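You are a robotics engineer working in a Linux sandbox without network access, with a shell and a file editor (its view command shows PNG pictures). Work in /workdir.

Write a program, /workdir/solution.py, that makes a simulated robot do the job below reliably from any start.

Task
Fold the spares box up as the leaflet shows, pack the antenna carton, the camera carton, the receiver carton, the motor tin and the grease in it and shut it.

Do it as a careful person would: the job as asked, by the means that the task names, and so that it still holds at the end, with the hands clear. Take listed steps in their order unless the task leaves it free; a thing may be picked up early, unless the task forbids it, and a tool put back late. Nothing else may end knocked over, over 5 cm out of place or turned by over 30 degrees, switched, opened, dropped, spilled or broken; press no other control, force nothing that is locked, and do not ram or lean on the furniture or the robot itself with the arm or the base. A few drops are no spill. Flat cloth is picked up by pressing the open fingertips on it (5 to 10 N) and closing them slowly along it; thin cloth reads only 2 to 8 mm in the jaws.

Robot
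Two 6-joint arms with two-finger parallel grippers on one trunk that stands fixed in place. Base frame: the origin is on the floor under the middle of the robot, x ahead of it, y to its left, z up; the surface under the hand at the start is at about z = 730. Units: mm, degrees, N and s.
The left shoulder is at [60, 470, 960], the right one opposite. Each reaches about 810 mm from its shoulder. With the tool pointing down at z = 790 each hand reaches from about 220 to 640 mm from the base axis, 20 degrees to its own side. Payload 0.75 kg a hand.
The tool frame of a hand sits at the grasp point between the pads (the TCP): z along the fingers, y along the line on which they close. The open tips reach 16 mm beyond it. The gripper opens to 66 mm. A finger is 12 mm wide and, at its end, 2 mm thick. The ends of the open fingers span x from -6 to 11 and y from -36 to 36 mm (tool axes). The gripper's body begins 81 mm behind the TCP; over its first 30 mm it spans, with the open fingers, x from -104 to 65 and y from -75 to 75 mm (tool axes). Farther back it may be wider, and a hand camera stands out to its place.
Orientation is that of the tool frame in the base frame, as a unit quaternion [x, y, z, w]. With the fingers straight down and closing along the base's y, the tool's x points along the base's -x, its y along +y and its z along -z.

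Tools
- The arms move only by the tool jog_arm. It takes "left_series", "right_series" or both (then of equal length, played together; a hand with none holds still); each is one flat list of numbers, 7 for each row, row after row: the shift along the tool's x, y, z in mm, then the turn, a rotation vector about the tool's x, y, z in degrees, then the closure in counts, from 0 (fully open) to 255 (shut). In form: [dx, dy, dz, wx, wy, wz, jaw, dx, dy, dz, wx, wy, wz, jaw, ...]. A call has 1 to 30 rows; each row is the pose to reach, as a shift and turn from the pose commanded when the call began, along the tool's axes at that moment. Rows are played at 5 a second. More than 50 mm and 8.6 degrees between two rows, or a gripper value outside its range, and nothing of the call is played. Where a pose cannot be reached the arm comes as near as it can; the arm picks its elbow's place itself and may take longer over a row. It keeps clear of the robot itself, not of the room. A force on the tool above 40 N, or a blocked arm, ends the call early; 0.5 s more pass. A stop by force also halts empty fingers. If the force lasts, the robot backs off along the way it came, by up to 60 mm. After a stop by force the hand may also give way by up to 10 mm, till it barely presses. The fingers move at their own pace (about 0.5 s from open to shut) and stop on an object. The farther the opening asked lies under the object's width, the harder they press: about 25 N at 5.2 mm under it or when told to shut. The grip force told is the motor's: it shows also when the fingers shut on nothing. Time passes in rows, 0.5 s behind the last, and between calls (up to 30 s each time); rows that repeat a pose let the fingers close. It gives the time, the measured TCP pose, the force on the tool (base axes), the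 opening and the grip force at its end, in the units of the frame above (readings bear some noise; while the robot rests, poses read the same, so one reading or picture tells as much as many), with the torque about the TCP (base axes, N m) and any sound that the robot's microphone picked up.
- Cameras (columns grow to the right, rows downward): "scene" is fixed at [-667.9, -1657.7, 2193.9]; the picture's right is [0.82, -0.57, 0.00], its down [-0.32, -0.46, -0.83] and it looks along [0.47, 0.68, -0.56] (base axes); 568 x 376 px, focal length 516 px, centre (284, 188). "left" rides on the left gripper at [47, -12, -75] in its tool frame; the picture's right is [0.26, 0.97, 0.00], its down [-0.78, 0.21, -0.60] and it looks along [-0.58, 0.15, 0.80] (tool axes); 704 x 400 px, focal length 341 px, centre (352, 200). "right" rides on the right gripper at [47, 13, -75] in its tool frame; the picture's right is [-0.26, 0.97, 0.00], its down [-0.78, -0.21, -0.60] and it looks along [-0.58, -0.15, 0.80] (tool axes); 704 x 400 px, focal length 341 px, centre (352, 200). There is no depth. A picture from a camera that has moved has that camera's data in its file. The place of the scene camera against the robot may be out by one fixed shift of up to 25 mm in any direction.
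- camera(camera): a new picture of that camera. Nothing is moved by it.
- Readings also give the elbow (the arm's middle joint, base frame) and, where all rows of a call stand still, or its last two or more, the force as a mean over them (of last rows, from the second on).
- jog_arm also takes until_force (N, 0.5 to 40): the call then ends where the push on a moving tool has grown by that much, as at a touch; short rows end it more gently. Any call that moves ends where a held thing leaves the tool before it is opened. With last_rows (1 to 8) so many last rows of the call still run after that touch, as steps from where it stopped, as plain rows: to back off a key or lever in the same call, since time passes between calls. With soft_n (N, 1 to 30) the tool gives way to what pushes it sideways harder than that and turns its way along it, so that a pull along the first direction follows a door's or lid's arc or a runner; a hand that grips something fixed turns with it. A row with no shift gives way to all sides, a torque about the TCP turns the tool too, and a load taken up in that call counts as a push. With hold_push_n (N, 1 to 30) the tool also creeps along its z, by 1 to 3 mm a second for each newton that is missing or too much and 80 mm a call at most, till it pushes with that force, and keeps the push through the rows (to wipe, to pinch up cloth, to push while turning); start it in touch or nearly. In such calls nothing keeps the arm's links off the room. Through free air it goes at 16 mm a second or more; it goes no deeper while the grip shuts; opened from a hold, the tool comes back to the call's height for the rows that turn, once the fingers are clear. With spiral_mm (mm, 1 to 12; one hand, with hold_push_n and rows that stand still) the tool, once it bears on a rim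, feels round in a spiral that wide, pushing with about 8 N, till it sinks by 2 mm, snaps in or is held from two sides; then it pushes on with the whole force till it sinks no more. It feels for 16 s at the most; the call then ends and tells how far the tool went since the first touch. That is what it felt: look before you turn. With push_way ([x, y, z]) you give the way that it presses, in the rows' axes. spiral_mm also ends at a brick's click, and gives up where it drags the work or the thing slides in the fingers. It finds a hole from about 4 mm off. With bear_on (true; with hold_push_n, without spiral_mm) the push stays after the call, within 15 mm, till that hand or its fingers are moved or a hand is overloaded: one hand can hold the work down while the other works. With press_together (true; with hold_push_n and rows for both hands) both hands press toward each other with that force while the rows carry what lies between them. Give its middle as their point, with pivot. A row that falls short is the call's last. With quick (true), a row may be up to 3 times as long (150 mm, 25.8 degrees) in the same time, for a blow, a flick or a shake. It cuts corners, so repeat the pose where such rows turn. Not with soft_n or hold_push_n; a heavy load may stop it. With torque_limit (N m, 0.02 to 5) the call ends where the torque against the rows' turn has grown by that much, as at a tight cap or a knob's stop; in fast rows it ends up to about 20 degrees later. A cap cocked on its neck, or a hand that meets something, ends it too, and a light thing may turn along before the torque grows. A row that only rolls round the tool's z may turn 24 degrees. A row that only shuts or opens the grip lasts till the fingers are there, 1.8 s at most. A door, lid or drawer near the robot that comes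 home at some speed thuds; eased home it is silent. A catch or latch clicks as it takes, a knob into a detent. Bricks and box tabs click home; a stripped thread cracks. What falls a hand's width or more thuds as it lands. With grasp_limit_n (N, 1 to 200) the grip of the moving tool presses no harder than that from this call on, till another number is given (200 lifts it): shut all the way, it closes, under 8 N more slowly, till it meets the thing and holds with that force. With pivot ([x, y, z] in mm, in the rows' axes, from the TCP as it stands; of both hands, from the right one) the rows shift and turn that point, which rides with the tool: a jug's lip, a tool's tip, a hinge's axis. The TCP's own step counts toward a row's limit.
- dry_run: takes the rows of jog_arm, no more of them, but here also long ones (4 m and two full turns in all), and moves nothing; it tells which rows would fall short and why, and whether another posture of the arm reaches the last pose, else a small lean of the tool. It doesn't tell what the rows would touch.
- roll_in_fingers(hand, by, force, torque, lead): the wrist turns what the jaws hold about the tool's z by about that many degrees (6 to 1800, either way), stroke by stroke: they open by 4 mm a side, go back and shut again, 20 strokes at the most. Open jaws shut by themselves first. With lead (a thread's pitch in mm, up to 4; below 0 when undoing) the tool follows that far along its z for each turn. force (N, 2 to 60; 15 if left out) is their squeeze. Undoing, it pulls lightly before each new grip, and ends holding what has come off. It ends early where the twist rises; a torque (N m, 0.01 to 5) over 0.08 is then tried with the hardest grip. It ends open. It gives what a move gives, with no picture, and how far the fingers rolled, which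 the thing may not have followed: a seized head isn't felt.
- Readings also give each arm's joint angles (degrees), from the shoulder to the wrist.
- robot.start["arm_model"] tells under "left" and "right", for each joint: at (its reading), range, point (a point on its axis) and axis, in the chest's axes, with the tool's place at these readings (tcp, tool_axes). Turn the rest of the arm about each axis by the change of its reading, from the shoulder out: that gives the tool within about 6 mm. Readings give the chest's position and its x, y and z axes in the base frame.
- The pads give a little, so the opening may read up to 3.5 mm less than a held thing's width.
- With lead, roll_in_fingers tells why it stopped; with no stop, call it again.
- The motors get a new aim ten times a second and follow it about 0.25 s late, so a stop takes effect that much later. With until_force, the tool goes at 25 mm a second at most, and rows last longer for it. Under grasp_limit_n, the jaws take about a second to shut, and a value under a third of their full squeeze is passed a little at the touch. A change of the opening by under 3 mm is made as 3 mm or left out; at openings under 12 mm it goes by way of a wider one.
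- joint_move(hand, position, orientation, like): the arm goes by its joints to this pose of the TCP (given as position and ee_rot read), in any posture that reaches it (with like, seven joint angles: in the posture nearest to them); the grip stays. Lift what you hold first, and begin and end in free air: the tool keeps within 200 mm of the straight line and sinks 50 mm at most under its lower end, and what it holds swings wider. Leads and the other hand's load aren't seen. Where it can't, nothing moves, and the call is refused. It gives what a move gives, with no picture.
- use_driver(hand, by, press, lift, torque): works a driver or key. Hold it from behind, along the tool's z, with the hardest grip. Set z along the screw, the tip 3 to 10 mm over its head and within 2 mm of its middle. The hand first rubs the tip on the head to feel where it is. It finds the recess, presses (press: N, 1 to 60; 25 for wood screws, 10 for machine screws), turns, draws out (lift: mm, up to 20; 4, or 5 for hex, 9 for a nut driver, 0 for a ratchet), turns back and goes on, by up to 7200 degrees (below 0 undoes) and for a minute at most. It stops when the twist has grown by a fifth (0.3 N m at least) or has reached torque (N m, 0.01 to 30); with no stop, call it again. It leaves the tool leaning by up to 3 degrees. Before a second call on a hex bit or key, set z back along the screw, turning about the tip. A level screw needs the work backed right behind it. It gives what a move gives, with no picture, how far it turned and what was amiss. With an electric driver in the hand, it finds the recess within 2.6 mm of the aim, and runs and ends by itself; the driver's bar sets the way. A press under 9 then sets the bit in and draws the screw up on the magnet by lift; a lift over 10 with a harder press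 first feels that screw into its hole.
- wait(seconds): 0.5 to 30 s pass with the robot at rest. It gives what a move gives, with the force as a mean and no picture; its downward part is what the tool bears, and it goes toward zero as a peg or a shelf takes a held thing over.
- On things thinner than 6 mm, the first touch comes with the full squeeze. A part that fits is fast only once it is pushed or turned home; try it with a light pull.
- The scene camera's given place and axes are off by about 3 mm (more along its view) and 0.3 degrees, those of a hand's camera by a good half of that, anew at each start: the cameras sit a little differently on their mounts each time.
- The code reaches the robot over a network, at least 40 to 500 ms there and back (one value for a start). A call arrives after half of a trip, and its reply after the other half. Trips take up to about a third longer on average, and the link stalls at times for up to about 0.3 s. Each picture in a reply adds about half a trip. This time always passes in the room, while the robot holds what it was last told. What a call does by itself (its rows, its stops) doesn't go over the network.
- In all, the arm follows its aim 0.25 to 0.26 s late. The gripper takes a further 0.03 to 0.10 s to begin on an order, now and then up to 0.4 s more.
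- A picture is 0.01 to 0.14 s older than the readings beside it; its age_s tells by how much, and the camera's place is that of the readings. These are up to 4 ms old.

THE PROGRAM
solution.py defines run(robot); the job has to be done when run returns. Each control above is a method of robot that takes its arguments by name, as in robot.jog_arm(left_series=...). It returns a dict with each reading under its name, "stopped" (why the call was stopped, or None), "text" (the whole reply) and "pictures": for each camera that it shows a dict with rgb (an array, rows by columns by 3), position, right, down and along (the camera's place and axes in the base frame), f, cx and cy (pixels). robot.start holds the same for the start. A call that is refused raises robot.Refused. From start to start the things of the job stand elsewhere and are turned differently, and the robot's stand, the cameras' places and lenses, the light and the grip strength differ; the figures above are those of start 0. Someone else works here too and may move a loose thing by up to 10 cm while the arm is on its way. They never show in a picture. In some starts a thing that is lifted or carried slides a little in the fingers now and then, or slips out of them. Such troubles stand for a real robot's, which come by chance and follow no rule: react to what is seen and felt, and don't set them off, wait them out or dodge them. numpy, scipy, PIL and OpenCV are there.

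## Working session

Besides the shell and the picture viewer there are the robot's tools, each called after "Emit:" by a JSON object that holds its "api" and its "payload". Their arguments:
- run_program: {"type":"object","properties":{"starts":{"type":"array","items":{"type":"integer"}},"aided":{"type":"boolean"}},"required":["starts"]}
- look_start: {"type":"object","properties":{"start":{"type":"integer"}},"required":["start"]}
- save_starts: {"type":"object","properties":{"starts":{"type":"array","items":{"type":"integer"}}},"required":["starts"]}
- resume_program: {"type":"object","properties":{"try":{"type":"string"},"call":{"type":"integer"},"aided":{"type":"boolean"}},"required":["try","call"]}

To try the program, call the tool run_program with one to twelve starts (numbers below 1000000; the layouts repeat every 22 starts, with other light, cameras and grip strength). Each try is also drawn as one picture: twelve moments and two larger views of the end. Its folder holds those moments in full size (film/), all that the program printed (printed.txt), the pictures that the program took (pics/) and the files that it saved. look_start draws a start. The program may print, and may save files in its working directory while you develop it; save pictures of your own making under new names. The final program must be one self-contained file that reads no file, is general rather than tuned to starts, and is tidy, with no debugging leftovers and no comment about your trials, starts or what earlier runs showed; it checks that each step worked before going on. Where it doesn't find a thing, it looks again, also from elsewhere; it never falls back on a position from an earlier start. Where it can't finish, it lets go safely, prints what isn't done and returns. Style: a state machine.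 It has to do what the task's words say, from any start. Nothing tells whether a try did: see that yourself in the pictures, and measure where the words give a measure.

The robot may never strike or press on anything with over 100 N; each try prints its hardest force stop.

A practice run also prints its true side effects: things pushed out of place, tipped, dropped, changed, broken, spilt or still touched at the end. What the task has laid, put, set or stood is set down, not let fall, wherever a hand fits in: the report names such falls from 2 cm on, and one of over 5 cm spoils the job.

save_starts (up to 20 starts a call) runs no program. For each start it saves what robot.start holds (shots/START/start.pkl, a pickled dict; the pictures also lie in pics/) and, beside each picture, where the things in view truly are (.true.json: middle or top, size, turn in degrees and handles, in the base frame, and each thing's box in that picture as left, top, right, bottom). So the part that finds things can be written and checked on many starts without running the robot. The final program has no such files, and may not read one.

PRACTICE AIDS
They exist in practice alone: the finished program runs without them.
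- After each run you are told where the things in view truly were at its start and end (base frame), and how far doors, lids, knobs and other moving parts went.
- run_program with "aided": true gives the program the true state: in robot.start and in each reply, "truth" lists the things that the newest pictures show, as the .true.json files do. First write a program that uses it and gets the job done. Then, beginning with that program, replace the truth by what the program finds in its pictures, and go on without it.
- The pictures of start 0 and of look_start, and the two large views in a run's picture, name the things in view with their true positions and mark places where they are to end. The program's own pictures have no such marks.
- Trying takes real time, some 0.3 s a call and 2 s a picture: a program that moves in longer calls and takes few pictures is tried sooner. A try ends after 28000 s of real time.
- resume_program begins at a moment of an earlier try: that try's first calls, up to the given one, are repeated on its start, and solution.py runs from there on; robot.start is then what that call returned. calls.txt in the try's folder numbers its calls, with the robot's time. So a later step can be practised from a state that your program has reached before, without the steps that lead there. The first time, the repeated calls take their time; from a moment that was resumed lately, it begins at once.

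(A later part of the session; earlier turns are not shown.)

Emit:
{"api": "run_program", "payload": {"starts": [1,5,8,6,7,9,10,11,12,14,15,16], "aided": true}}

```text
start 1: the program ran to its end; ended at 1493 s after 652 calls; force stops 0; side effects: none; picture: runs/065_start1/film.png
truly, at the start (base frame, mm): spares box middle [293.0, 72.0, 731.0], turned -59.0 degrees; antenna carton middle [404.0, -128.0, 740.0], turned -110.0 degrees; spares box inside top [295.0, 72.0, 733.0], turned -59.0 degrees; camera carton middle [483.0, 309.0, 740.0], turned 24.0 degrees; receiver carton middle [289.0, 344.0, 739.0], turned -109.0 degrees; motor tin middle [661.0, -160.0, 741.0], turned -15.0 degrees; grease middle [571.0, -145.0, 740.0], turned 113.0 degrees; spares box left lid wing middle [386.0, 241.0, 731.0], turned to 0.0 degrees (shut 90.0, open 0.0); spares box left back ear middle [310.0, 208.0, 731.0], turned to 0.0 degrees (shut 90.0, open 0.0); spares box lid middle [434.0, 155.0, 731.0], turned to -0.0 degrees (shut 90.0, open 0.0); spares box back wall middle [366.0, 114.0, 731.0], turned to -0.0 degrees (shut 90.0, open 0.0); spares box right front ear middle [274.0, -66.0, 731.0], turned to -0.0 degrees (shut 90.0, open 0.0); spares box right side middle [349.0, -22.0, 731.0], turned to 0.0 degrees (shut 90.0, open 0.0); spares box left side middle [238.0, 166.0, 731.0], turned to 0.0 degrees (shut 90.0, open 0.0); spares box lid flap middle [498.0, 192.0, 731.0], turned to 0.0 degrees (shut 90.0, open 0.0); spares box right back ear middle [421.0, 20.0, 731.0], turned to 0.0 degrees (shut 90.0, open 0.0)
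truly, at the end (base frame, mm): spares box middle [329.0, -34.0, 731.0], turned -1.0 degrees; spares box inside top [329.0, -32.0, 733.0], turned -1.0 degrees; race tray middle [268.0, -380.0, 742.0], turned -90.0 degrees; spares box wall top middle [328.0, -92.0, 777.0], turned to 87.4 degrees (shut 90.0, open 0.0); spares box front wall middle [328.0, -96.0, 754.0], turned to 89.3 degrees (shut 90.0, open 0.0); spares box inner wall middle [328.0, -88.0, 755.0], turned to 91.6 degrees (shut 90.0, open 0.0); spares box lid flap middle [328.0, -84.0, 755.0], turned to 85.4 degrees (shut 90.0, open 0.0); spares box left front ear middle [270.0, -91.0, 754.0], turned to 89.6 degrees (shut 90.0, open 0.0); spares box lid middle [329.0, -27.0, 775.0], turned to 94.2 degrees (shut 90.0, open 0.0); spares box back wall middle [330.0, 29.0, 754.0], turned to 87.4 degrees (shut 90.0, open 0.0); spares box left back ear middle [269.0, 26.0, 754.0], turned to 89.6 degrees (shut 90.0, open 0.0); spares box left lid wing middle [250.0, -27.0, 759.0], turned to 100.1 degrees (shut 90.0, open 0.0); spares box right lid wing middle [409.0, -30.0, 759.0], turned to 99.6 degrees (shut 90.0, open 0.0); spares box left side middle [243.0, -32.0, 754.0], turned to 89.8 degrees (shut 90.0, open 0.0); spares box right side middle [416.0, -35.0, 754.0], turned to 89.8 degrees (shut 90.0, open 0.0); box leaflet middle [715.0, 105.0, 863.0], turned -90.0 degrees
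truly, parts that move: spares box left lid wing turns from 90 (shut) to 0 (open) degrees: 0 at the start, 0 to 172 on the way, 100.1 at the end; spares box left back ear turns from 90 (shut) to 0 (open) degrees: 0 at the start, -78.9 to 172.1 on the way, 89.6 at the end; spares box lid turns from 90 (shut) to 0 (open) degrees: -0 at the start, -0.3 to 94.2 on the way, 94.2 at the end; spares box back wall turns from 90 (shut) to 0 (open) degrees: -0 at the start, -0.2 to 90.6 on the way, 87.4 at the end; spares box right front ear turns from 90 (shut) to 0 (open) degrees: -0 at the start, -78.9 to 150.9 on the way, 89.6 at the end; spares box right side turns from 90 (shut) to 0 (open) degrees: 0 at the start, 0 to 161.6 on the way, 89.8 at the end; spares box left side turns from 90 (shut) to 0 (open) degrees: 0 at the start, 0 to 161.6 on the way, 89.8 at the end; spares box lid flap turns from 90 (shut) to 0 (open) degrees: 0 at the start, 0 to 128.8 on the way, 85.4 at the end
#211 Trouble while trying to fold the ears in: left hand out of reach, approached as far as the arm can
#651 The box is folded, packed and shut.
DONE t=1493 CAL1 CLE4 SID4 EAR8 HEM6 FLA4 WIN5 PAC6 SHU3

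start 5: the program ran to its end; ended at 1345 s after 626 calls; force stops 0; side effects: none; picture: runs/065_start5/film.png
truly, at the start (base frame, mm): spares box middle [417.0, 112.0, 731.0], turned -60.0 degrees; antenna carton middle [642.0, -197.0, 740.0], turned 116.0 degrees; spares box inside top [418.0, 113.0, 733.0], turned -60.0 degrees; camera carton middle [402.0, 332.0, 740.0], turned 97.0 degrees; receiver carton middle [536.0, 363.0, 739.0], turned 94.0 degrees; motor tin middle [298.0, -187.0, 741.0], turned -79.0 degrees; grease middle [492.0, -212.0, 740.0], turned 30.0 degrees; spares box right front ear middle [397.0, -26.0, 731.0], turned to -0.0 degrees (shut 90.0, open 0.0); spares box left side middle [362.0, 206.0, 731.0], turned to 0.0 degrees (shut 90.0, open 0.0); spares box left back ear middle [434.0, 248.0, 731.0], turned to 0.0 degrees (shut 90.0, open 0.0); spares box left front ear middle [287.0, 162.0, 731.0], turned to -0.0 degrees (shut 90.0, open 0.0); spares box inner wall middle [300.0, 43.0, 731.0], turned to 0.0 degrees (shut 90.0, open 0.0); spares box wall top middle [322.0, 56.0, 731.0], turned to -0.0 degrees (shut 90.0, open 0.0); spares box front wall middle [344.0, 69.0, 731.0], turned to -0.0 degrees (shut 90.0, open 0.0); spares box right side middle [472.0, 17.0, 731.0], turned to 0.0 degrees (shut 90.0, open 0.0); spares box back wall middle [490.0, 154.0, 731.0], turned to -0.0 degrees (shut 90.0, open 0.0)
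truly, at the end (base frame, mm): spares box middle [331.0, -31.0, 731.0], turned 0.0 degrees; spares box inside top [331.0, -30.0, 733.0], turned 0.0 degrees; race tray middle [368.0, -380.0, 742.0], turned -90.0 degrees; spares box wall top middle [332.0, -90.0, 776.0], turned to 92.9 degrees (shut 90.0, open 0.0); spares box front wall middle [332.0, -93.0, 754.0], turned to 89.4 degrees (shut 90.0, open 0.0); spares box inner wall middle [332.0, -86.0, 754.0], turned to 86.2 degrees (shut 90.0, open 0.0); spares box lid flap middle [332.0, -82.0, 755.0], turned to 85.5 degrees (shut 90.0, open 0.0); spares box left front ear middle [274.0, -90.0, 754.0], turned to 89.6 degrees (shut 90.0, open 0.0); spares box lid middle [331.0, -24.0, 775.0], turned to 94.1 degrees (shut 90.0, open 0.0); spares box back wall middle [331.0, 31.0, 754.0], turned to 87.4 degrees (shut 90.0, open 0.0); spares box right lid wing middle [411.0, -26.0, 759.0], turned to 98.9 degrees (shut 90.0, open 0.0); spares box right side middle [418.0, -31.0, 754.0], turned to 89.8 degrees (shut 90.0, open 0.0); spares box left lid wing middle [252.0, -27.0, 759.0], turned to 99.6 degrees (shut 90.0, open 0.0); spares box left side middle [245.0, -32.0, 754.0], turned to 89.8 degrees (shut 90.0, open 0.0); spares box left back ear middle [270.0, 27.0, 754.0], turned to 89.9 degrees (shut 90.0, open 0.0)
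truly, parts that move: spares box right front ear turns from 90 (shut) to 0 (open) degrees: -0 at the start, -78.9 to 151.3 on the way, 89.6 at the end; spares box left side turns from 90 (shut) to 0 (open) degrees: 0 at the start, 0 to 161.4 on the way, 89.8 at the end; spares box left back ear turns from 90 (shut) to 0 (open) degrees: 0 at the start, -78.9 to 172 on the way, 89.9 at the end; spares box left front ear turns from 90 (shut) to 0 (open) degrees: -0 at the start, -78.9 to 148 on the way, 89.6 at the end; spares box inner wall turns from 90 (shut) to 0 (open) degrees: 0 at the start, -2 to 110.9 on the way, 86.2 at the end; spares box wall top turns from 90 (shut) to 0 (open) degrees: -0 at the start, -0 to 97.5 on the way, 92.9 at the end; spares box front wall turns from 90 (shut) to 0 (open) degrees: -0 at the start, -0.1 to 90.6 on the way, 89.4 at the end; spares box right side turns from 90 (shut) to 0 (open) degrees: 0 at the start, 0 to 161.5 on the way, 89.8 at the end
#504 Trouble while trying to pack the spares: the receiver carton is not well in the fingers
#625 The box is folded, packed and shut.
DONE t=1345 CAL1 CLE3 SID3 EAR7 HEM5 FLA6 WIN4 PAC8 SHU3

start 8: the program ran to its end; ended at 1502 s after 657 calls; force stops 0; side effects: none; picture: runs/065_start8/film.png
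truly, at the start (base frame, mm): spares box middle [304.0, 112.0, 731.0], turned -109.0 degrees; antenna carton middle [350.0, -247.0, 740.0], turned 80.0 degrees; spares box inside top [306.0, 112.0, 733.0], turned -109.0 degrees; camera carton middle [339.0, 300.0, 740.0], turned -122.0 degrees; receiver carton middle [470.0, 269.0, 739.0], turned -137.0 degrees; motor tin middle [405.0, -130.0, 741.0], turned -40.0 degrees; grease middle [418.0, -203.0, 740.0], turned -121.0 degrees; spares box right back ear middle [347.0, -18.0, 731.0], turned to 0.0 degrees (shut 90.0, open 0.0); spares box right lid wing middle [428.0, -36.0, 731.0], turned to 0.0 degrees (shut 90.0, open 0.0); spares box right side middle [268.0, 9.0, 731.0], turned to 0.0 degrees (shut 90.0, open 0.0); spares box left side middle [340.0, 215.0, 731.0], turned to 0.0 degrees (shut 90.0, open 0.0); spares box left back ear middle [419.0, 187.0, 731.0], turned to 0.0 degrees (shut 90.0, open 0.0); spares box left front ear middle [259.0, 244.0, 731.0], turned to -0.0 degrees (shut 90.0, open 0.0); spares box back wall middle [383.0, 84.0, 731.0], turned to -0.0 degrees (shut 90.0, open 0.0); spares box front wall middle [225.0, 140.0, 731.0], turned to -0.0 degrees (shut 90.0, open 0.0); spares box left lid wing middle [493.0, 150.0, 731.0], turned to 0.0 degrees (shut 90.0, open 0.0)
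truly, at the end (base frame, mm): spares box middle [329.0, -32.0, 731.0], turned 0.0 degrees; spares box inside top [329.0, -30.0, 733.0], turned 0.0 degrees; race tray middle [268.0, -380.0, 742.0], turned -90.0 degrees; spares box wall top middle [330.0, -91.0, 777.0], turned to 90.6 degrees (shut 90.0, open 0.0); spares box front wall middle [330.0, -94.0, 754.0], turned to 89.3 degrees (shut 90.0, open 0.0); spares box inner wall middle [330.0, -87.0, 754.0], turned to 88.5 degrees (shut 90.0, open 0.0); spares box lid flap middle [330.0, -82.0, 756.0], turned to 85.9 degrees (shut 90.0, open 0.0); spares box lid middle [329.0, -25.0, 775.0], turned to 93.7 degrees (shut 90.0, open 0.0); spares box back wall middle [329.0, 31.0, 754.0], turned to 87.4 degrees (shut 90.0, open 0.0); spares box left lid wing middle [250.0, -28.0, 759.0], turned to 100.4 degrees (shut 90.0, open 0.0); spares box left side middle [243.0, -33.0, 754.0], turned to 90.1 degrees (shut 90.0, open 0.0); spares box right lid wing middle [408.0, -27.0, 759.0], turned to 100.7 degrees (shut 90.0, open 0.0); spares box left back ear middle [268.0, 26.0, 754.0], turned to 90.2 degrees (shut 90.0, open 0.0); spares box right side middle [416.0, -31.0, 754.0], turned to 89.7 degrees (shut 90.0, open 0.0)
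truly, parts that move: spares box right back ear turns from 90 (shut) to 0 (open) degrees: 0 at the start, -78.9 to 172 on the way, 91.7 at the end; spares box right lid wing turns from 90 (shut) to 0 (open) degrees: 0 at the start, 0 to 172 on the way, 100.7 at the end; spares box right side turns from 90 (shut) to 0 (open) degrees: 0 at the start, 0 to 161.3 on the way, 89.7 at the end; spares box left side turns from 90 (shut) to 0 (open) degrees: 0 at the start, 0 to 161.6 on the way, 90.1 at the end; spares box left back ear turns from 90 (shut) to 0 (open) degrees: 0 at the start, -78.9 to 172 on the way, 90.2 at the end; spares box left front ear turns from 90 (shut) to 0 (open) degrees: -0 at the start, -78.9 to 148.5 on the way, 89.6 at the end; spares box back wall turns from 90 (shut) to 0 (open) degrees: -0 at the start, -0.2 to 90.7 on the way, 87.4 at the end; spares box front wall turns from 90 (shut) to 0 (open) degrees: -0 at the start, -0 to 90.6 on the way, 89.3 at the end
#552 Trouble while trying to pack the spares: the motor tin is not well in the fingers
#656 The box is folded, packed and shut.
DONE t=1502 CAL1 CLE6 SID3 EAR7 HEM5 FLA4 WIN5 PAC8 SHU3

start 6: the program ran to its end; ended at 1283 s after 584 calls; force stops 0; side effects: none; picture: runs/065_start6/film.png
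truly, at the start (base frame, mm): spares box middle [322.0, 60.0, 731.0], turned -90.0 degrees; antenna carton middle [547.0, -234.0, 740.0], turned 53.0 degrees; spares box inside top [324.0, 60.0, 733.0], turned -90.0 degrees; camera carton middle [442.0, 286.0, 740.0], turned 54.0 degrees; receiver carton middle [334.0, 242.0, 739.0], turned 167.0 degrees; motor tin middle [316.0, -153.0, 741.0], turned -92.0 degrees; grease middle [427.0, -118.0, 740.0], turned 28.0 degrees; spares box right side middle [321.0, -49.0, 731.0], turned to 0.0 degrees (shut 90.0, open 0.0); spares box right back ear middle [405.0, -50.0, 731.0], turned to 0.0 degrees (shut 90.0, open 0.0); spares box right front ear middle [235.0, -49.0, 731.0], turned to -0.0 degrees (shut 90.0, open 0.0); spares box left side middle [323.0, 169.0, 731.0], turned to 0.0 degrees (shut 90.0, open 0.0); spares box left back ear middle [406.0, 168.0, 731.0], turned to 0.0 degrees (shut 90.0, open 0.0); spares box right lid wing middle [487.0, -40.0, 731.0], turned to 0.0 degrees (shut 90.0, open 0.0); spares box left front ear middle [236.0, 169.0, 731.0], turned to -0.0 degrees (shut 90.0, open 0.0); spares box back wall middle [406.0, 59.0, 731.0], turned to -0.0 degrees (shut 90.0, open 0.0); spares box left lid wing middle [489.0, 157.0, 731.0], turned to 0.0 degrees (shut 90.0, open 0.0)
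truly, at the end (base frame, mm): spares box middle [327.0, -39.0, 731.0], turned 1.0 degrees; spares box inside top [327.0, -38.0, 733.0], turned 1.0 degrees; race tray middle [268.0, -380.0, 742.0], turned -90.0 degrees; spares box wall top middle [328.0, -98.0, 777.0], turned to 84.8 degrees (shut 90.0, open 0.0); spares box front wall middle [328.0, -101.0, 754.0], turned to 89.4 degrees (shut 90.0, open 0.0); spares box inner wall middle [328.0, -94.0, 755.0], turned to 94.3 degrees (shut 90.0, open 0.0); spares box left front ear middle [270.0, -98.0, 754.0], turned to 89.6 degrees (shut 90.0, open 0.0); spares box lid flap middle [328.0, -89.0, 754.0], turned to 85.0 degrees (shut 90.0, open 0.0); spares box lid middle [327.0, -32.0, 774.0], turned to 94.7 degrees (shut 90.0, open 0.0); spares box back wall middle [326.0, 23.0, 754.0], turned to 87.4 degrees (shut 90.0, open 0.0); spares box left side middle [240.0, -40.0, 754.0], turned to 89.8 degrees (shut 90.0, open 0.0); spares box left lid wing middle [248.0, -35.0, 758.0], turned to 99.4 degrees (shut 90.0, open 0.0); spares box right lid wing middle [406.0, -33.0, 758.0], turned to 99.6 degrees (shut 90.0, open 0.0); spares box right side middle [414.0, -38.0, 754.0], turned to 89.8 degrees (shut 90.0, open 0.0); spares box left back ear middle [265.0, 18.0, 754.0], turned to 89.4 degrees (shut 90.0, open 0.0)
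truly, parts that move: spares box right side turns from 90 (shut) to 0 (open) degrees: 0 at the start, 0 to 161.6 on the way, 89.8 at the end; spares box right back ear turns from 90 (shut) to 0 (open) degrees: 0 at the start, -78.9 to 172 on the way, 90.1 at the end; spares box right front ear turns from 90 (shut) to 0 (open) degrees: -0 at the start, -78.9 to 151.4 on the way, 89.6 at the end; spares box left side turns from 90 (shut) to 0 (open) degrees: 0 at the start, -0.1 to 161.7 on the way, 89.8 at the end; spares box left back ear turns from 90 (shut) to 0 (open) degrees: 0 at the start, -78.9 to 172 on the way, 89.4 at the end; spares box right lid wing turns from 90 (shut) to 0 (open) degrees: 0 at the start, 0 to 172 on the way, 99.6 at the end; spares box left front ear turns from 90 (shut) to 0 (open) degrees: -0 at the start, -78.9 to 149.7 on the way, 89.6 at the end; spares box back wall turns from 90 (shut) to 0 (open) degrees: -0 at the start, -0.2 to 90.6 on the way, 87.4 at the end
#583 The box is folded, packed and shut.
DONE t=1283 CAL1 CLE5 SID3 EAR7 HEM5 FLA4 WIN5 PAC6 SHU3

start 7: the program ran to its end; ended at 1250 s after 604 calls; force stops 0; side effects: none; picture: runs/065_start7/film.png
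truly, at the start (base frame, mm): spares box middle [313.0, 99.0, 731.0], turned -117.0 degrees; antenna carton middle [521.0, -192.0, 740.0], turned -143.0 degrees; spares box inside top [315.0, 98.0, 733.0], turned -117.0 degrees; camera carton middle [528.0, 261.0, 740.0], turned -156.0 degrees; receiver carton middle [356.0, 348.0, 739.0], turned 70.0 degrees; motor tin middle [312.0, -108.0, 741.0], turned -87.0 degrees; grease middle [410.0, -196.0, 740.0], turned 111.0 degrees; spares box left side middle [362.0, 196.0, 731.0], turned to 0.0 degrees (shut 90.0, open 0.0); spares box left back ear middle [437.0, 158.0, 731.0], turned to 0.0 degrees (shut 90.0, open 0.0); spares box right back ear middle [338.0, -36.0, 731.0], turned to 0.0 degrees (shut 90.0, open 0.0); spares box left front ear middle [285.0, 235.0, 731.0], turned to -0.0 degrees (shut 90.0, open 0.0); spares box right lid wing middle [416.0, -64.0, 731.0], turned to 0.0 degrees (shut 90.0, open 0.0); spares box back wall middle [388.0, 61.0, 731.0], turned to -0.0 degrees (shut 90.0, open 0.0); spares box front wall middle [238.0, 137.0, 731.0], turned to -0.0 degrees (shut 90.0, open 0.0); spares box right side middle [264.0, 1.0, 731.0], turned to 0.0 degrees (shut 90.0, open 0.0); spares box wall top middle [215.0, 149.0, 731.0], turned to -0.0 degrees (shut 90.0, open 0.0)
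truly, at the end (base frame, mm): spares box middle [322.0, -32.0, 731.0], turned 1.0 degrees; spares box inside top [322.0, -30.0, 733.0], turned 1.0 degrees; race tray middle [268.0, -330.0, 742.0], turned -90.0 degrees; spares box wall top middle [323.0, -90.0, 776.0], turned to 93.6 degrees (shut 90.0, open 0.0); spares box front wall middle [323.0, -93.0, 754.0], turned to 89.4 degrees (shut 90.0, open 0.0); spares box inner wall middle [323.0, -86.0, 754.0], turned to 85.5 degrees (shut 90.0, open 0.0); spares box lid flap middle [323.0, -82.0, 755.0], turned to 85.4 degrees (shut 90.0, open 0.0); spares box left front ear middle [265.0, -91.0, 754.0], turned to 89.6 degrees (shut 90.0, open 0.0); spares box lid middle [322.0, -25.0, 775.0], turned to 94.1 degrees (shut 90.0, open 0.0); spares box back wall middle [321.0, 31.0, 754.0], turned to 87.4 degrees (shut 90.0, open 0.0); spares box right lid wing middle [401.0, -25.0, 759.0], turned to 98.7 degrees (shut 90.0, open 0.0); spares box right side middle [408.0, -30.0, 754.0], turned to 89.8 degrees (shut 90.0, open 0.0); spares box left lid wing middle [242.0, -28.0, 759.0], turned to 98.8 degrees (shut 90.0, open 0.0); spares box left side middle [235.0, -33.0, 754.0], turned to 89.8 degrees (shut 90.0, open 0.0); spares box left back ear middle [260.0, 26.0, 754.0], turned to 89.8 degrees (shut 90.0, open 0.0); box leaflet middle [702.0, 244.0, 863.0], turned -83.0 degrees
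truly, parts that move: spares box left side turns from 90 (shut) to 0 (open) degrees: 0 at the start, 0 to 161.6 on the way, 89.8 at the end; spares box left back ear turns from 90 (shut) to 0 (open) degrees: 0 at the start, -78.9 to 172 on the way, 89.8 at the end; spares box right back ear turns from 90 (shut) to 0 (open) degrees: 0 at the start, -78.9 to 172 on the way, 89.8 at the end; spares box left front ear turns from 90 (shut) to 0 (open) degrees: -0 at the start, -78.9 to 150.4 on the way, 89.6 at the end; spares box right lid wing turns from 90 (shut) to 0 (open) degrees: 0 at the start, 0 to 172 on the way, 98.7 at the end; spares box back wall turns from 90 (shut) to 0 (open) degrees: -0 at the start, -0.1 to 90.8 on the way, 87.4 at the end; spares box front wall turns from 90 (shut) to 0 (open) degrees: -0 at the start, -0 to 90.6 on the way, 89.4 at the end; spares box right side turns from 90 (shut) to 0 (open) degrees: 0 at the start, 0 to 161.5 on the way, 89.8 at the end
#603 The box is folded, packed and shut.
DONE t=1250 CAL1 CLE4 SID3 EAR7 HEM8 FLA4 WIN4 PAC6 SHU3

start 9: the program ran to its end; ended at 1322 s after 554 calls; force stops 0; side effects: none; picture: runs/065_start9/film.png
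truly, at the start (base frame, mm): spares box middle [341.0, 108.0, 731.0], turned -65.0 degrees; antenna carton middle [532.0, -78.0, 740.0], turned 34.0 degrees; spares box inside top [342.0, 109.0, 733.0], turned -65.0 degrees; camera carton middle [348.0, 329.0, 740.0], turned -67.0 degrees; receiver carton middle [426.0, 341.0, 739.0], turned -27.0 degrees; motor tin middle [389.0, -97.0, 741.0], turned -158.0 degrees; grease middle [440.0, -240.0, 740.0], turned -39.0 degrees; spares box left lid wing middle [450.0, 268.0, 731.0], turned to 0.0 degrees (shut 90.0, open 0.0); spares box left back ear middle [371.0, 242.0, 731.0], turned to 0.0 degrees (shut 90.0, open 0.0); spares box lid middle [489.0, 177.0, 731.0], turned to -0.0 degrees (shut 90.0, open 0.0); spares box back wall middle [417.0, 144.0, 731.0], turned to -0.0 degrees (shut 90.0, open 0.0); spares box right front ear middle [308.0, -27.0, 731.0], turned to -0.0 degrees (shut 90.0, open 0.0); spares box right side middle [387.0, 9.0, 731.0], turned to 0.0 degrees (shut 90.0, open 0.0); spares box left side middle [295.0, 207.0, 731.0], turned to 0.0 degrees (shut 90.0, open 0.0); spares box lid flap middle [556.0, 209.0, 731.0], turned to 0.0 degrees (shut 90.0, open 0.0); spares box right back ear middle [462.0, 45.0, 731.0], turned to 0.0 degrees (shut 90.0, open 0.0)
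truly, at the end (base frame, mm): spares box middle [333.0, -26.0, 731.0], turned 1.0 degrees; spares box inside top [333.0, -24.0, 733.0], turned 1.0 degrees; race tray middle [318.0, -330.0, 742.0], turned -90.0 degrees; spares box wall top middle [334.0, -84.0, 776.0], turned to 93.3 degrees (shut 90.0, open 0.0); spares box front wall middle [334.0, -88.0, 754.0], turned to 89.4 degrees (shut 90.0, open 0.0); spares box inner wall middle [334.0, -80.0, 754.0], turned to 85.8 degrees (shut 90.0, open 0.0); spares box left front ear middle [276.0, -85.0, 754.0], turned to 89.6 degrees (shut 90.0, open 0.0); spares box lid flap middle [334.0, -76.0, 753.0], turned to 84.4 degrees (shut 90.0, open 0.0); spares box back wall middle [333.0, 37.0, 754.0], turned to 87.5 degrees (shut 90.0, open 0.0); spares box lid middle [333.0, -19.0, 774.0], turned to 95.1 degrees (shut 90.0, open 0.0); spares box left back ear middle [271.0, 32.0, 754.0], turned to 90.2 degrees (shut 90.0, open 0.0); spares box left side middle [247.0, -27.0, 754.0], turned to 89.8 degrees (shut 90.0, open 0.0); spares box left lid wing middle [254.0, -21.0, 757.0], turned to 99.7 degrees (shut 90.0, open 0.0); spares box right side middle [420.0, -25.0, 754.0], turned to 89.8 degrees (shut 90.0, open 0.0); spares box right lid wing middle [412.0, -20.0, 757.0], turned to 99.8 degrees (shut 90.0, open 0.0); box leaflet middle [739.0, 155.0, 863.0], turned -83.0 degrees
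truly, parts that move: spares box left lid wing turns from 90 (shut) to 0 (open) degrees: 0 at the start, 0 to 172 on the way, 99.7 at the end; spares box left back ear turns from 90 (shut) to 0 (open) degrees: 0 at the start, -78.9 to 172 on the way, 90.2 at the end; spares box lid turns from 90 (shut) to 0 (open) degrees: -0 at the start, -0.2 to 95.1 on the way, 95.1 at the end; spares box back wall turns from 90 (shut) to 0 (open) degrees: -0 at the start, -0.1 to 90.6 on the way, 87.5 at the end; spares box right front ear turns from 90 (shut) to 0 (open) degrees: -0 at the start, -78.9 to 151.3 on the way, 89.6 at the end; spares box right side turns from 90 (shut) to 0 (open) degrees: 0 at the start, 0 to 161.7 on the way, 89.8 at the end; spares box left side turns from 90 (shut) to 0 (open) degrees: 0 at the start, -0.1 to 161.4 on the way, 89.8 at the end; spares box lid flap turns from 90 (shut) to 0 (open) degrees: 0 at the start, 0 to 127.3 on the way, 84.4 at the end
#53 Trouble while trying to make room for folding: the antenna carton is not well in the fingers
#553 The box is folded, packed and shut.
DONE t=1322 CAL1 CLE5 SID3 EAR7 HEM5 FLA2 WIN3 PAC6 SHU3

start 10: the program ran to its end; ended at 1523 s after 691 calls; force stops 0; side effects: none; picture: runs/065_start10/film.png
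truly, at the start (base frame, mm): spares box middle [303.0, 109.0, 731.0], turned -120.0 degrees; antenna carton middle [401.0, -105.0, 740.0], turned 174.0 degrees; spares box inside top [305.0, 108.0, 733.0], turned -120.0 degrees; camera carton middle [307.0, 357.0, 740.0], turned -132.0 degrees; receiver carton middle [489.0, 314.0, 739.0], turned -126.0 degrees; motor tin middle [377.0, -277.0, 741.0], turned -135.0 degrees; grease middle [373.0, -159.0, 740.0], turned 82.0 degrees; spares box right lid wing middle [397.0, -60.0, 731.0], turned to 0.0 degrees (shut 90.0, open 0.0); spares box right back ear middle [321.0, -27.0, 731.0], turned to 0.0 degrees (shut 90.0, open 0.0); spares box right side middle [248.0, 15.0, 731.0], turned to 0.0 degrees (shut 90.0, open 0.0); spares box lid middle [444.0, 27.0, 731.0], turned to -0.0 degrees (shut 90.0, open 0.0); spares box back wall middle [376.0, 67.0, 731.0], turned to -0.0 degrees (shut 90.0, open 0.0); spares box left side middle [358.0, 203.0, 731.0], turned to 0.0 degrees (shut 90.0, open 0.0); spares box lid flap middle [509.0, -11.0, 731.0], turned to 0.0 degrees (shut 90.0, open 0.0); spares box left front ear middle [283.0, 247.0, 731.0], turned to -0.0 degrees (shut 90.0, open 0.0); spares box left back ear middle [430.0, 161.0, 731.0], turned to 0.0 degrees (shut 90.0, open 0.0)
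truly, at the end (base frame, mm): spares box middle [332.0, -38.0, 731.0], turned 1.0 degrees; spares box inside top [332.0, -36.0, 733.0], turned 1.0 degrees; race tray middle [268.0, -382.0, 742.0], turned -90.0 degrees; spares box wall top middle [333.0, -97.0, 776.0], turned to 93.5 degrees (shut 90.0, open 0.0); spares box front wall middle [333.0, -100.0, 754.0], turned to 89.4 degrees (shut 90.0, open 0.0); spares box inner wall middle [333.0, -93.0, 754.0], turned to 85.5 degrees (shut 90.0, open 0.0); spares box left front ear middle [275.0, -97.0, 754.0], turned to 89.6 degrees (shut 90.0, open 0.0); spares box lid flap middle [333.0, -88.0, 753.0], turned to 84.1 degrees (shut 90.0, open 0.0); spares box lid middle [332.0, -31.0, 774.0], turned to 95.4 degrees (shut 90.0, open 0.0); spares box left side middle [246.0, -39.0, 754.0], turned to 90.0 degrees (shut 90.0, open 0.0); spares box left lid wing middle [253.0, -34.0, 757.0], turned to 98.9 degrees (shut 90.0, open 0.0); spares box right side middle [419.0, -37.0, 754.0], turned to 89.8 degrees (shut 90.0, open 0.0); spares box right lid wing middle [412.0, -32.0, 757.0], turned to 98.7 degrees (shut 90.0, open 0.0); spares box back wall middle [332.0, 25.0, 754.0], turned to 87.4 degrees (shut 90.0, open 0.0); spares box left back ear middle [271.0, 20.0, 754.0], turned to 89.4 degrees (shut 90.0, open 0.0)
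truly, parts that move: spares box right lid wing turns from 90 (shut) to 0 (open) degrees: 0 at the start, 0 to 172 on the way, 98.7 at the end; spares box right back ear turns from 90 (shut) to 0 (open) degrees: 0 at the start, -78.9 to 172.1 on the way, 89.4 at the end; spares box right side turns from 90 (shut) to 0 (open) degrees: 0 at the start, -0.1 to 161.5 on the way, 89.8 at the end; spares box lid turns from 90 (shut) to 0 (open) degrees: -0 at the start, -0.2 to 95.9 on the way, 95.4 at the end; spares box back wall turns from 90 (shut) to 0 (open) degrees: -0 at the start, -0.2 to 90.7 on the way, 87.4 at the end; spares box left side turns from 90 (shut) to 0 (open) degrees: 0 at the start, -0.1 to 160.9 on the way, 90 at the end; spares box lid flap turns from 90 (shut) to 0 (open) degrees: 0 at the start, 0 to 129.6 on the way, 84.1 at the end; spares box left front ear turns from 90 (shut) to 0 (open) degrees: -0 at the start, -78.2 to 150 on the way, 89.6 at the end
#82 Trouble while trying to fold the sides up: right hand out of reach, approached as far as the arm can
#95 Trouble while trying to fold the sides up: right hand out of reach, approached as far as the arm can
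#269 Trouble while trying to fold the ears in: right hand out of reach, approached as far as the arm can
#690 The box is folded, packed and shut.
DONE t=1523 CAL1 CLE3 SID7 EAR8 HEM4 FLA4 WIN7 PAC6 SHU3

start 11: the program ran to its end; ended at 1181 s after 560 calls; force stops 0; side effects: none; picture: runs/065_start11/film.png
truly, at the start (base frame, mm): spares box middle [328.0, 70.0, 731.0], turned -118.0 degrees; antenna carton middle [584.0, -138.0, 740.0], turned -13.0 degrees; spares box inside top [330.0, 69.0, 733.0], turned -118.0 degrees; camera carton middle [509.0, 265.0, 740.0], turned -26.0 degrees; receiver carton middle [387.0, 317.0, 739.0], turned -142.0 degrees; motor tin middle [308.0, -131.0, 741.0], turned 73.0 degrees; grease middle [401.0, -167.0, 740.0], turned 56.0 degrees; spares box right back ear middle [351.0, -65.0, 731.0], turned to 0.0 degrees (shut 90.0, open 0.0); spares box right side middle [277.0, -26.0, 731.0], turned to 0.0 degrees (shut 90.0, open 0.0); spares box right lid wing middle [428.0, -95.0, 731.0], turned to 0.0 degrees (shut 90.0, open 0.0); spares box back wall middle [402.0, 30.0, 731.0], turned to -0.0 degrees (shut 90.0, open 0.0); spares box lid middle [472.0, -7.0, 731.0], turned to -0.0 degrees (shut 90.0, open 0.0); spares box left side middle [379.0, 166.0, 731.0], turned to 0.0 degrees (shut 90.0, open 0.0); spares box left front ear middle [303.0, 207.0, 731.0], turned to -0.0 degrees (shut 90.0, open 0.0); spares box lid flap middle [538.0, -42.0, 731.0], turned to 0.0 degrees (shut 90.0, open 0.0); spares box front wall middle [254.0, 110.0, 731.0], turned to -0.0 degrees (shut 90.0, open 0.0)
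truly, at the end (base frame, mm): spares box middle [328.0, -32.0, 731.0], turned 0.0 degrees; spares box inside top [328.0, -31.0, 733.0], turned 0.0 degrees; race tray middle [318.0, -380.0, 742.0], turned -90.0 degrees; spares box wall top middle [328.0, -91.0, 776.0], turned to 94.0 degrees (shut 90.0, open 0.0); spares box front wall middle [328.0, -94.0, 754.0], turned to 89.4 degrees (shut 90.0, open 0.0); spares box inner wall middle [328.0, -87.0, 754.0], turned to 85.1 degrees (shut 90.0, open 0.0); spares box left front ear middle [270.0, -90.0, 754.0], turned to 89.6 degrees (shut 90.0, open 0.0); spares box lid flap middle [328.0, -82.0, 754.0], turned to 84.8 degrees (shut 90.0, open 0.0); spares box lid middle [328.0, -25.0, 774.0], turned to 94.7 degrees (shut 90.0, open 0.0); spares box back wall middle [329.0, 30.0, 754.0], turned to 87.4 degrees (shut 90.0, open 0.0); spares box left back ear middle [268.0, 27.0, 754.0], turned to 89.4 degrees (shut 90.0, open 0.0); spares box left side middle [242.0, -32.0, 754.0], turned to 90.0 degrees (shut 90.0, open 0.0); spares box left lid wing middle [249.0, -27.0, 758.0], turned to 98.0 degrees (shut 90.0, open 0.0); spares box right side middle [415.0, -33.0, 754.0], turned to 89.9 degrees (shut 90.0, open 0.0); spares box right lid wing middle [408.0, -28.0, 758.0], turned to 98.0 degrees (shut 90.0, open 0.0); box leaflet middle [731.0, 148.0, 863.0], turned -82.0 degrees
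truly, parts that move: spares box right back ear turns from 90 (shut) to 0 (open) degrees: 0 at the start, -78.9 to 172 on the way, 89.4 at the end; spares box right side turns from 90 (shut) to 0 (open) degrees: 0 at the start, -0.1 to 161.6 on the way, 89.9 at the end; spares box right lid wing turns from 90 (shut) to 0 (open) degrees: 0 at the start, 0 to 172 on the way, 98 at the end; spares box back wall turns from 90 (shut) to 0 (open) degrees: -0 at the start, -0.2 to 90.7 on the way, 87.4 at the end; spares box lid turns from 90 (shut) to 0 (open) degrees: -0 at the start, -0.2 to 94.7 on the way, 94.7 at the end; spares box left side turns from 90 (shut) to 0 (open) degrees: 0 at the start, 0 to 161.6 on the way, 90 at the end; spares box left front ear turns from 90 (shut) to 0 (open) degrees: -0 at the start, -78.8 to 152.3 on the way, 89.6 at the end; spares box lid flap turns from 90 (shut) to 0 (open) degrees: 0 at the start, 0 to 125.4 on the way, 84.8 at the end
#559 The box is folded, packed and shut.
DONE t=1181 CAL1 CLE5 SID3 EAR7 HEM5 FLA2 WIN3 PAC6 SHU3

start 12: the program ran to its end; ended at 1251 s after 619 calls; force stops 0; side effects: none; picture: runs/065_start12/film.png
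truly, at the start (base frame, mm): spares box middle [315.0, 42.0, 731.0], turned -67.0 degrees; antenna carton middle [488.0, -126.0, 740.0], turned 122.0 degrees; camera carton middle [452.0, 325.0, 740.0], turned 91.0 degrees; receiver carton middle [401.0, 259.0, 739.0], turned 17.0 degrees; motor tin middle [383.0, -234.0, 741.0], turned 108.0 degrees; grease middle [564.0, -152.0, 740.0], turned 144.0 degrees; spares box left back ear middle [349.0, 175.0, 731.0], turned to 0.0 degrees (shut 90.0, open 0.0); spares box left lid wing middle [428.0, 198.0, 731.0], turned to 0.0 degrees (shut 90.0, open 0.0); spares box back wall middle [393.0, 75.0, 731.0], turned to -0.0 degrees (shut 90.0, open 0.0); spares box lid middle [465.0, 107.0, 731.0], turned to -0.0 degrees (shut 90.0, open 0.0); spares box left side middle [272.0, 142.0, 731.0], turned to 0.0 degrees (shut 90.0, open 0.0); spares box lid flap middle [533.0, 136.0, 731.0], turned to 0.0 degrees (shut 90.0, open 0.0); spares box right front ear middle [279.0, -93.0, 731.0], turned to -0.0 degrees (shut 90.0, open 0.0); spares box right side middle [359.0, -58.0, 731.0], turned to 0.0 degrees (shut 90.0, open 0.0); spares box right lid wing middle [507.0, 17.0, 731.0], turned to 0.0 degrees (shut 90.0, open 0.0); spares box right back ear middle [435.0, -25.0, 731.0], turned to 0.0 degrees (shut 90.0, open 0.0)
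truly, at the end (base frame, mm): spares box middle [325.0, -32.0, 731.0], turned -1.0 degrees; spares box inside top [325.0, -31.0, 733.0], turned -1.0 degrees; race tray middle [268.0, -380.0, 742.0], turned -90.0 degrees; spares box wall top middle [324.0, -91.0, 777.0], turned to 81.8 degrees (shut 90.0, open 0.0); spares box front wall middle [324.0, -94.0, 754.0], turned to 89.4 degrees (shut 90.0, open 0.0); spares box inner wall middle [324.0, -87.0, 755.0], turned to 97.2 degrees (shut 90.0, open 0.0); spares box left front ear middle [266.0, -90.0, 754.0], turned to 89.6 degrees (shut 90.0, open 0.0); spares box lid flap middle [324.0, -83.0, 753.0], turned to 84.3 degrees (shut 90.0, open 0.0); spares box back wall middle [325.0, 30.0, 754.0], turned to 87.4 degrees (shut 90.0, open 0.0); spares box lid middle [325.0, -25.0, 774.0], turned to 95.3 degrees (shut 90.0, open 0.0); spares box left back ear middle [264.0, 27.0, 754.0], turned to 89.5 degrees (shut 90.0, open 0.0); spares box left side middle [238.0, -31.0, 754.0], turned to 89.7 degrees (shut 90.0, open 0.0); spares box right side middle [411.0, -34.0, 754.0], turned to 89.8 degrees (shut 90.0, open 0.0); spares box left lid wing middle [245.0, -26.0, 757.0], turned to 98.0 degrees (shut 90.0, open 0.0); spares box right lid wing middle [404.0, -28.0, 757.0], turned to 98.3 degrees (shut 90.0, open 0.0)
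truly, parts that move: spares box left back ear turns from 90 (shut) to 0 (open) degrees: 0 at the start, -78.9 to 172 on the way, 89.5 at the end; spares box left lid wing turns from 90 (shut) to 0 (open) degrees: 0 at the start, 0 to 172 on the way, 98 at the end; spares box back wall turns from 90 (shut) to 0 (open) degrees: -0 at the start, -0.1 to 90.8 on the way, 87.4 at the end; spares box lid turns from 90 (shut) to 0 (open) degrees: -0 at the start, -0.5 to 95.3 on the way, 95.3 at the end; spares box left side turns from 90 (shut) to 0 (open) degrees: 0 at the start, -0.1 to 161.7 on the way, 89.7 at the end; spares box lid flap turns from 90 (shut) to 0 (open) degrees: 0 at the start, 0 to 125.9 on the way, 84.3 at the end; spares box right front ear turns from 90 (shut) to 0 (open) degrees: -0 at the start, -78.9 to 153.2 on the way, 89.6 at the end; spares box right side turns from 90 (shut) to 0 (open) degrees: 0 at the start, 0 to 161.7 on the way, 89.8 at the end
#618 The box is folded, packed and shut.
DONE t=1251 CAL1 CLE5 SID3 EAR7 HEM5 FLA4 WIN5 PAC6 SHU3

start 14: the program ran to its end; ended at 1190 s after 560 calls; force stops 0; side effects: none; picture: runs/065_start14/film.png
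truly, at the start (base frame, mm): spares box middle [269.0, 57.0, 731.0], turned -116.0 degrees; antenna carton middle [449.0, -204.0, 740.0], turned -82.0 degrees; spares box inside top [271.0, 56.0, 733.0], turned -116.0 degrees; camera carton middle [434.0, 212.0, 740.0], turned 83.0 degrees; receiver carton middle [527.0, 282.0, 739.0], turned -81.0 degrees; motor tin middle [250.0, -190.0, 741.0], turned -3.0 degrees; grease middle [546.0, -160.0, 740.0], turned -121.0 degrees; spares box right lid wing middle [374.0, -105.0, 731.0], turned to 0.0 degrees (shut 90.0, open 0.0); spares box right back ear middle [296.0, -78.0, 731.0], turned to 0.0 degrees (shut 90.0, open 0.0); spares box lid middle [416.0, -15.0, 731.0], turned to -0.0 degrees (shut 90.0, open 0.0); spares box lid flap middle [482.0, -48.0, 731.0], turned to 0.0 degrees (shut 90.0, open 0.0); spares box left back ear middle [392.0, 117.0, 731.0], turned to 0.0 degrees (shut 90.0, open 0.0); spares box left side middle [317.0, 155.0, 731.0], turned to 0.0 degrees (shut 90.0, open 0.0); spares box back wall middle [345.0, 19.0, 731.0], turned to -0.0 degrees (shut 90.0, open 0.0); spares box left lid wing middle [462.0, 72.0, 731.0], turned to 0.0 degrees (shut 90.0, open 0.0); spares box right side middle [221.0, -41.0, 731.0], turned to 0.0 degrees (shut 90.0, open 0.0)
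truly, at the end (base frame, mm): spares box middle [305.0, 97.0, 731.0], turned 8.0 degrees; antenna carton middle [422.0, -406.0, 740.0], turned -82.0 degrees; spares box inside top [305.0, 99.0, 733.0], turned 8.0 degrees; camera carton middle [351.0, 77.0, 743.0], turned 96.0 degrees; receiver carton middle [263.0, 69.0, 742.0], turned -81.0 degrees; motor tin middle [348.0, 16.0, 741.0], turned 1.0 degrees; grease middle [383.0, -303.0, 740.0], turned -121.0 degrees; spares box right lid wing middle [362.0, 272.0, 748.0], turned to 98.7 degrees (shut 90.0, open 0.0); spares box lid flap middle [275.0, 322.0, 748.0], turned to 65.2 degrees (shut 90.0, open 0.0); spares box lid middle [283.0, 259.0, 732.0], turned to -0.1 degrees (shut 90.0, open 0.0); race tray middle [268.0, -380.0, 742.0], turned -90.0 degrees; spares box left lid wing middle [204.0, 251.0, 748.0], turned to 98.5 degrees (shut 90.0, open 0.0); spares box right back ear middle [358.0, 163.0, 754.0], turned to 90.5 degrees (shut 90.0, open 0.0); spares box back wall middle [294.0, 181.0, 732.0], turned to 0.0 degrees (shut 90.0, open 0.0); spares box left back ear middle [237.0, 146.0, 754.0], turned to 91.0 degrees (shut 90.0, open 0.0); spares box right side middle [391.0, 109.0, 754.0], turned to 89.9 degrees (shut 90.0, open 0.0)
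truly, parts that move: spares box right lid wing turns from 90 (shut) to 0 (open) degrees: 0 at the start, 0 to 172 on the way, 98.7 at the end; spares box right back ear turns from 90 (shut) to 0 (open) degrees: 0 at the start, -78.9 to 172.1 on the way, 90.5 at the end; spares box lid turns from 90 (shut) to 0 (open) degrees: -0 at the start, -0.2 to 0.1 on the way, -0.1 at the end; spares box lid flap turns from 90 (shut) to 0 (open) degrees: 0 at the start, 0 to 127.6 on the way, 65.2 at the end; spares box left back ear turns from 90 (shut) to 0 (open) degrees: 0 at the start, -78.9 to 172.1 on the way, 91 at the end; spares box left side turns from 90 (shut) to 0 (open) degrees: 0 at the start, 0 to 161.7 on the way, 90.1 at the end; spares box back wall turns from 90 (shut) to 0 (open) degrees: -0 at the start, -0.3 to 0.7 on the way, 0 at the end; spares box left lid wing turns from 90 (shut) to 0 (open) degrees: 0 at the start, 0 to 172 on the way, 98.5 at the end
#525 Trouble while trying to pack the spares: stopped in row 3 (right hand): the held thing left the tool; the commanded pose is now the measured one
#540 Trouble while trying to pack the spares: left hand out of reach, approached as far as the arm can
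#548 Trouble while trying to pack the spares: left hand out of reach, approached as far as the arm can
#556 Trouble while trying to pack the spares: left hand out of reach, approached as far as the arm can
#560 Not done: pack the spares; shut the lid
PACK t=1190 CAL1 CLE5 SID5 EAR7 HEM5 FLA2 WIN3 PAC7

start 15: the program ran to its end; ended at 1241 s after 608 calls; force stops 0; side effects: none; picture: runs/065_start15/film.png
truly, at the start (base frame, mm): spares box middle [301.0, 21.0, 731.0], turned -60.0 degrees; antenna carton middle [526.0, -73.0, 740.0], turned 100.0 degrees; spares box inside top [302.0, 22.0, 733.0], turned -60.0 degrees; camera carton middle [290.0, 277.0, 740.0], turned -93.0 degrees; receiver carton middle [543.0, 234.0, 739.0], turned -56.0 degrees; motor tin middle [240.0, -202.0, 741.0], turned -90.0 degrees; grease middle [399.0, -176.0, 740.0], turned -140.0 degrees; spares box right front ear middle [279.0, -117.0, 731.0], turned to -0.0 degrees (shut 90.0, open 0.0); spares box right side middle [355.0, -74.0, 731.0], turned to 0.0 degrees (shut 90.0, open 0.0); spares box left lid wing middle [396.0, 189.0, 731.0], turned to 0.0 degrees (shut 90.0, open 0.0); spares box left back ear middle [320.0, 157.0, 731.0], turned to 0.0 degrees (shut 90.0, open 0.0); spares box right back ear middle [427.0, -32.0, 731.0], turned to 0.0 degrees (shut 90.0, open 0.0); spares box front wall middle [228.0, -21.0, 731.0], turned to -0.0 degrees (shut 90.0, open 0.0); spares box lid middle [443.0, 102.0, 731.0], turned to -0.0 degrees (shut 90.0, open 0.0); spares box wall top middle [205.0, -33.0, 731.0], turned to -0.0 degrees (shut 90.0, open 0.0); spares box left side middle [247.0, 116.0, 731.0], turned to 0.0 degrees (shut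 90.0, open 0.0)
truly, at the end (base frame, mm): spares box middle [333.0, -35.0, 731.0], turned 1.0 degrees; spares box inside top [333.0, -34.0, 733.0], turned 1.0 degrees; race tray middle [268.0, -380.0, 742.0], turned -90.0 degrees; spares box wall top middle [334.0, -94.0, 776.0], turned to 93.8 degrees (shut 90.0, open 0.0); spares box front wall middle [334.0, -97.0, 754.0], turned to 89.4 degrees (shut 90.0, open 0.0); spares box inner wall middle [334.0, -90.0, 754.0], turned to 85.2 degrees (shut 90.0, open 0.0); spares box left front ear middle [276.0, -95.0, 754.0], turned to 89.6 degrees (shut 90.0, open 0.0); spares box lid flap middle [334.0, -86.0, 754.0], turned to 84.5 degrees (shut 90.0, open 0.0); spares box lid middle [332.0, -28.0, 774.0], turned to 95.0 degrees (shut 90.0, open 0.0); spares box back wall middle [331.0, 27.0, 754.0], turned to 87.4 degrees (shut 90.0, open 0.0); spares box left side middle [246.0, -37.0, 754.0], turned to 89.9 degrees (shut 90.0, open 0.0); spares box left lid wing middle [253.0, -32.0, 758.0], turned to 98.6 degrees (shut 90.0, open 0.0); spares box right side middle [419.0, -33.0, 754.0], turned to 89.8 degrees (shut 90.0, open 0.0); spares box right lid wing middle [412.0, -29.0, 758.0], turned to 98.6 degrees (shut 90.0, open 0.0); spares box left back ear middle [270.0, 22.0, 754.0], turned to 89.4 degrees (shut 90.0, open 0.0); box leaflet middle [723.0, 106.0, 863.0], turned -87.0 degrees
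truly, parts that move: spares box right front ear turns from 90 (shut) to 0 (open) degrees: -0 at the start, -78.9 to 150.1 on the way, 89.6 at the end; spares box right side turns from 90 (shut) to 0 (open) degrees: 0 at the start, 0 to 161.6 on the way, 89.8 at the end; spares box left lid wing turns from 90 (shut) to 0 (open) degrees: 0 at the start, 0 to 172 on the way, 98.6 at the end; spares box left back ear turns from 90 (shut) to 0 (open) degrees: 0 at the start, -78.9 to 172 on the way, 89.4 at the end; spares box right back ear turns from 90 (shut) to 0 (open) degrees: 0 at the start, -78.9 to 172 on the way, 90.6 at the end; spares box front wall turns from 90 (shut) to 0 (open) degrees: -0 at the start, -0 to 90.6 on the way, 89.4 at the end; spares box lid turns from 90 (shut) to 0 (open) degrees: -0 at the start, -0.1 to 95 on the way, 95 at the end; spares box wall top turns from 90 (shut) to 0 (open) degrees: -0 at the start, -0 to 97.5 on the way, 93.8 at the end
#607 The box is folded, packed and shut.
DONE t=1240 CAL1 CLE5 SID4 EAR7 HEM5 FLA3 WIN3 PAC6 SHU3

start 16: the program ran to its end; ended at 1472 s after 622 calls; force stops 0; side effects: none; picture: runs/065_start16/film.png
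truly, at the start (base frame, mm): spares box middle [317.0, 111.0, 731.0], turned -63.0 degrees; antenna carton middle [315.0, -122.0, 740.0], turned 173.0 degrees; spares box inside top [319.0, 112.0, 733.0], turned -63.0 degrees; camera carton middle [395.0, 365.0, 740.0], turned -137.0 degrees; receiver carton middle [579.0, 342.0, 739.0], turned -69.0 degrees; motor tin middle [468.0, -199.0, 741.0], turned 141.0 degrees; grease middle [419.0, -50.0, 740.0], turned -117.0 degrees; spares box right front ear middle [290.0, -26.0, 731.0], turned to -0.0 degrees (shut 90.0, open 0.0); spares box right side middle [367.0, 14.0, 731.0], turned to 0.0 degrees (shut 90.0, open 0.0); spares box left lid wing middle [421.0, 274.0, 731.0], turned to 0.0 degrees (shut 90.0, open 0.0); spares box right back ear middle [441.0, 52.0, 731.0], turned to 0.0 degrees (shut 90.0, open 0.0); spares box left back ear middle [342.0, 246.0, 731.0], turned to 0.0 degrees (shut 90.0, open 0.0); spares box front wall middle [242.0, 73.0, 731.0], turned to -0.0 degrees (shut 90.0, open 0.0); spares box wall top middle [219.0, 61.0, 731.0], turned to -0.0 degrees (shut 90.0, open 0.0); spares box inner wall middle [197.0, 49.0, 731.0], turned to -0.0 degrees (shut 90.0, open 0.0); spares box lid middle [463.0, 185.0, 731.0], turned to -0.0 degrees (shut 90.0, open 0.0)
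truly, at the end (base frame, mm): spares box middle [330.0, -35.0, 731.0], turned -1.0 degrees; spares box inside top [330.0, -33.0, 733.0], turned -1.0 degrees; race tray middle [318.0, -330.0, 742.0], turned -90.0 degrees; spares box wall top middle [329.0, -94.0, 777.0], turned to 89.3 degrees (shut 90.0, open 0.0); spares box front wall middle [329.0, -97.0, 754.0], turned to 89.3 degrees (shut 90.0, open 0.0); spares box inner wall middle [329.0, -90.0, 754.0], turned to 89.8 degrees (shut 90.0, open 0.0); spares box lid flap middle [329.0, -85.0, 754.0], turned to 84.8 degrees (shut 90.0, open 0.0); spares box left front ear middle [271.0, -93.0, 754.0], turned to 89.6 degrees (shut 90.0, open 0.0); spares box lid middle [330.0, -28.0, 774.0], turned to 94.8 degrees (shut 90.0, open 0.0); spares box back wall middle [331.0, 28.0, 754.0], turned to 87.4 degrees (shut 90.0, open 0.0); spares box left back ear middle [269.0, 24.0, 754.0], turned to 89.7 degrees (shut 90.0, open 0.0); spares box right side middle [416.0, -36.0, 754.0], turned to 89.7 degrees (shut 90.0, open 0.0); spares box right lid wing middle [409.0, -31.0, 758.0], turned to 99.8 degrees (shut 90.0, open 0.0); spares box left side middle [243.0, -34.0, 754.0], turned to 89.7 degrees (shut 90.0, open 0.0); spares box left lid wing middle [251.0, -29.0, 758.0], turned to 100.8 degrees (shut 90.0, open 0.0)
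truly, parts that move: spares box right front ear turns from 90 (shut) to 0 (open) degrees: -0 at the start, -78.2 to 149.7 on the way, 89.6 at the end; spares box right side turns from 90 (shut) to 0 (open) degrees: 0 at the start, 0 to 160.9 on the way, 89.7 at the end; spares box left lid wing turns from 90 (shut) to 0 (open) degrees: 0 at the start, 0 to 172 on the way, 100.8 at the end; spares box right back ear turns from 90 (shut) to 0 (open) degrees: 0 at the start, -78.1 to 172 on the way, 90 at the end; spares box left back ear turns from 90 (shut) to 0 (open) degrees: 0 at the start, -78.8 to 172 on the way, 89.7 at the end; spares box front wall turns from 90 (shut) to 0 (open) degrees: -0 at the start, -0 to 90.7 on the way, 89.3 at the end; spares box wall top turns from 90 (shut) to 0 (open) degrees: -0 at the start, -0.1 to 97.1 on the way, 89.3 at the end; spares box inner wall turns from 90 (shut) to 0 (open) degrees: -0 at the start, -1.6 to 109.5 on the way, 89.8 at the end
#499 Trouble while trying to pack the spares: the receiver carton is not well in the fingers
#621 The box is folded, packed and shut.
DONE t=1472 CAL1 CLE4 SID4 EAR7 HEM5 FLA2 WIN4 PAC8 SHU3
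```

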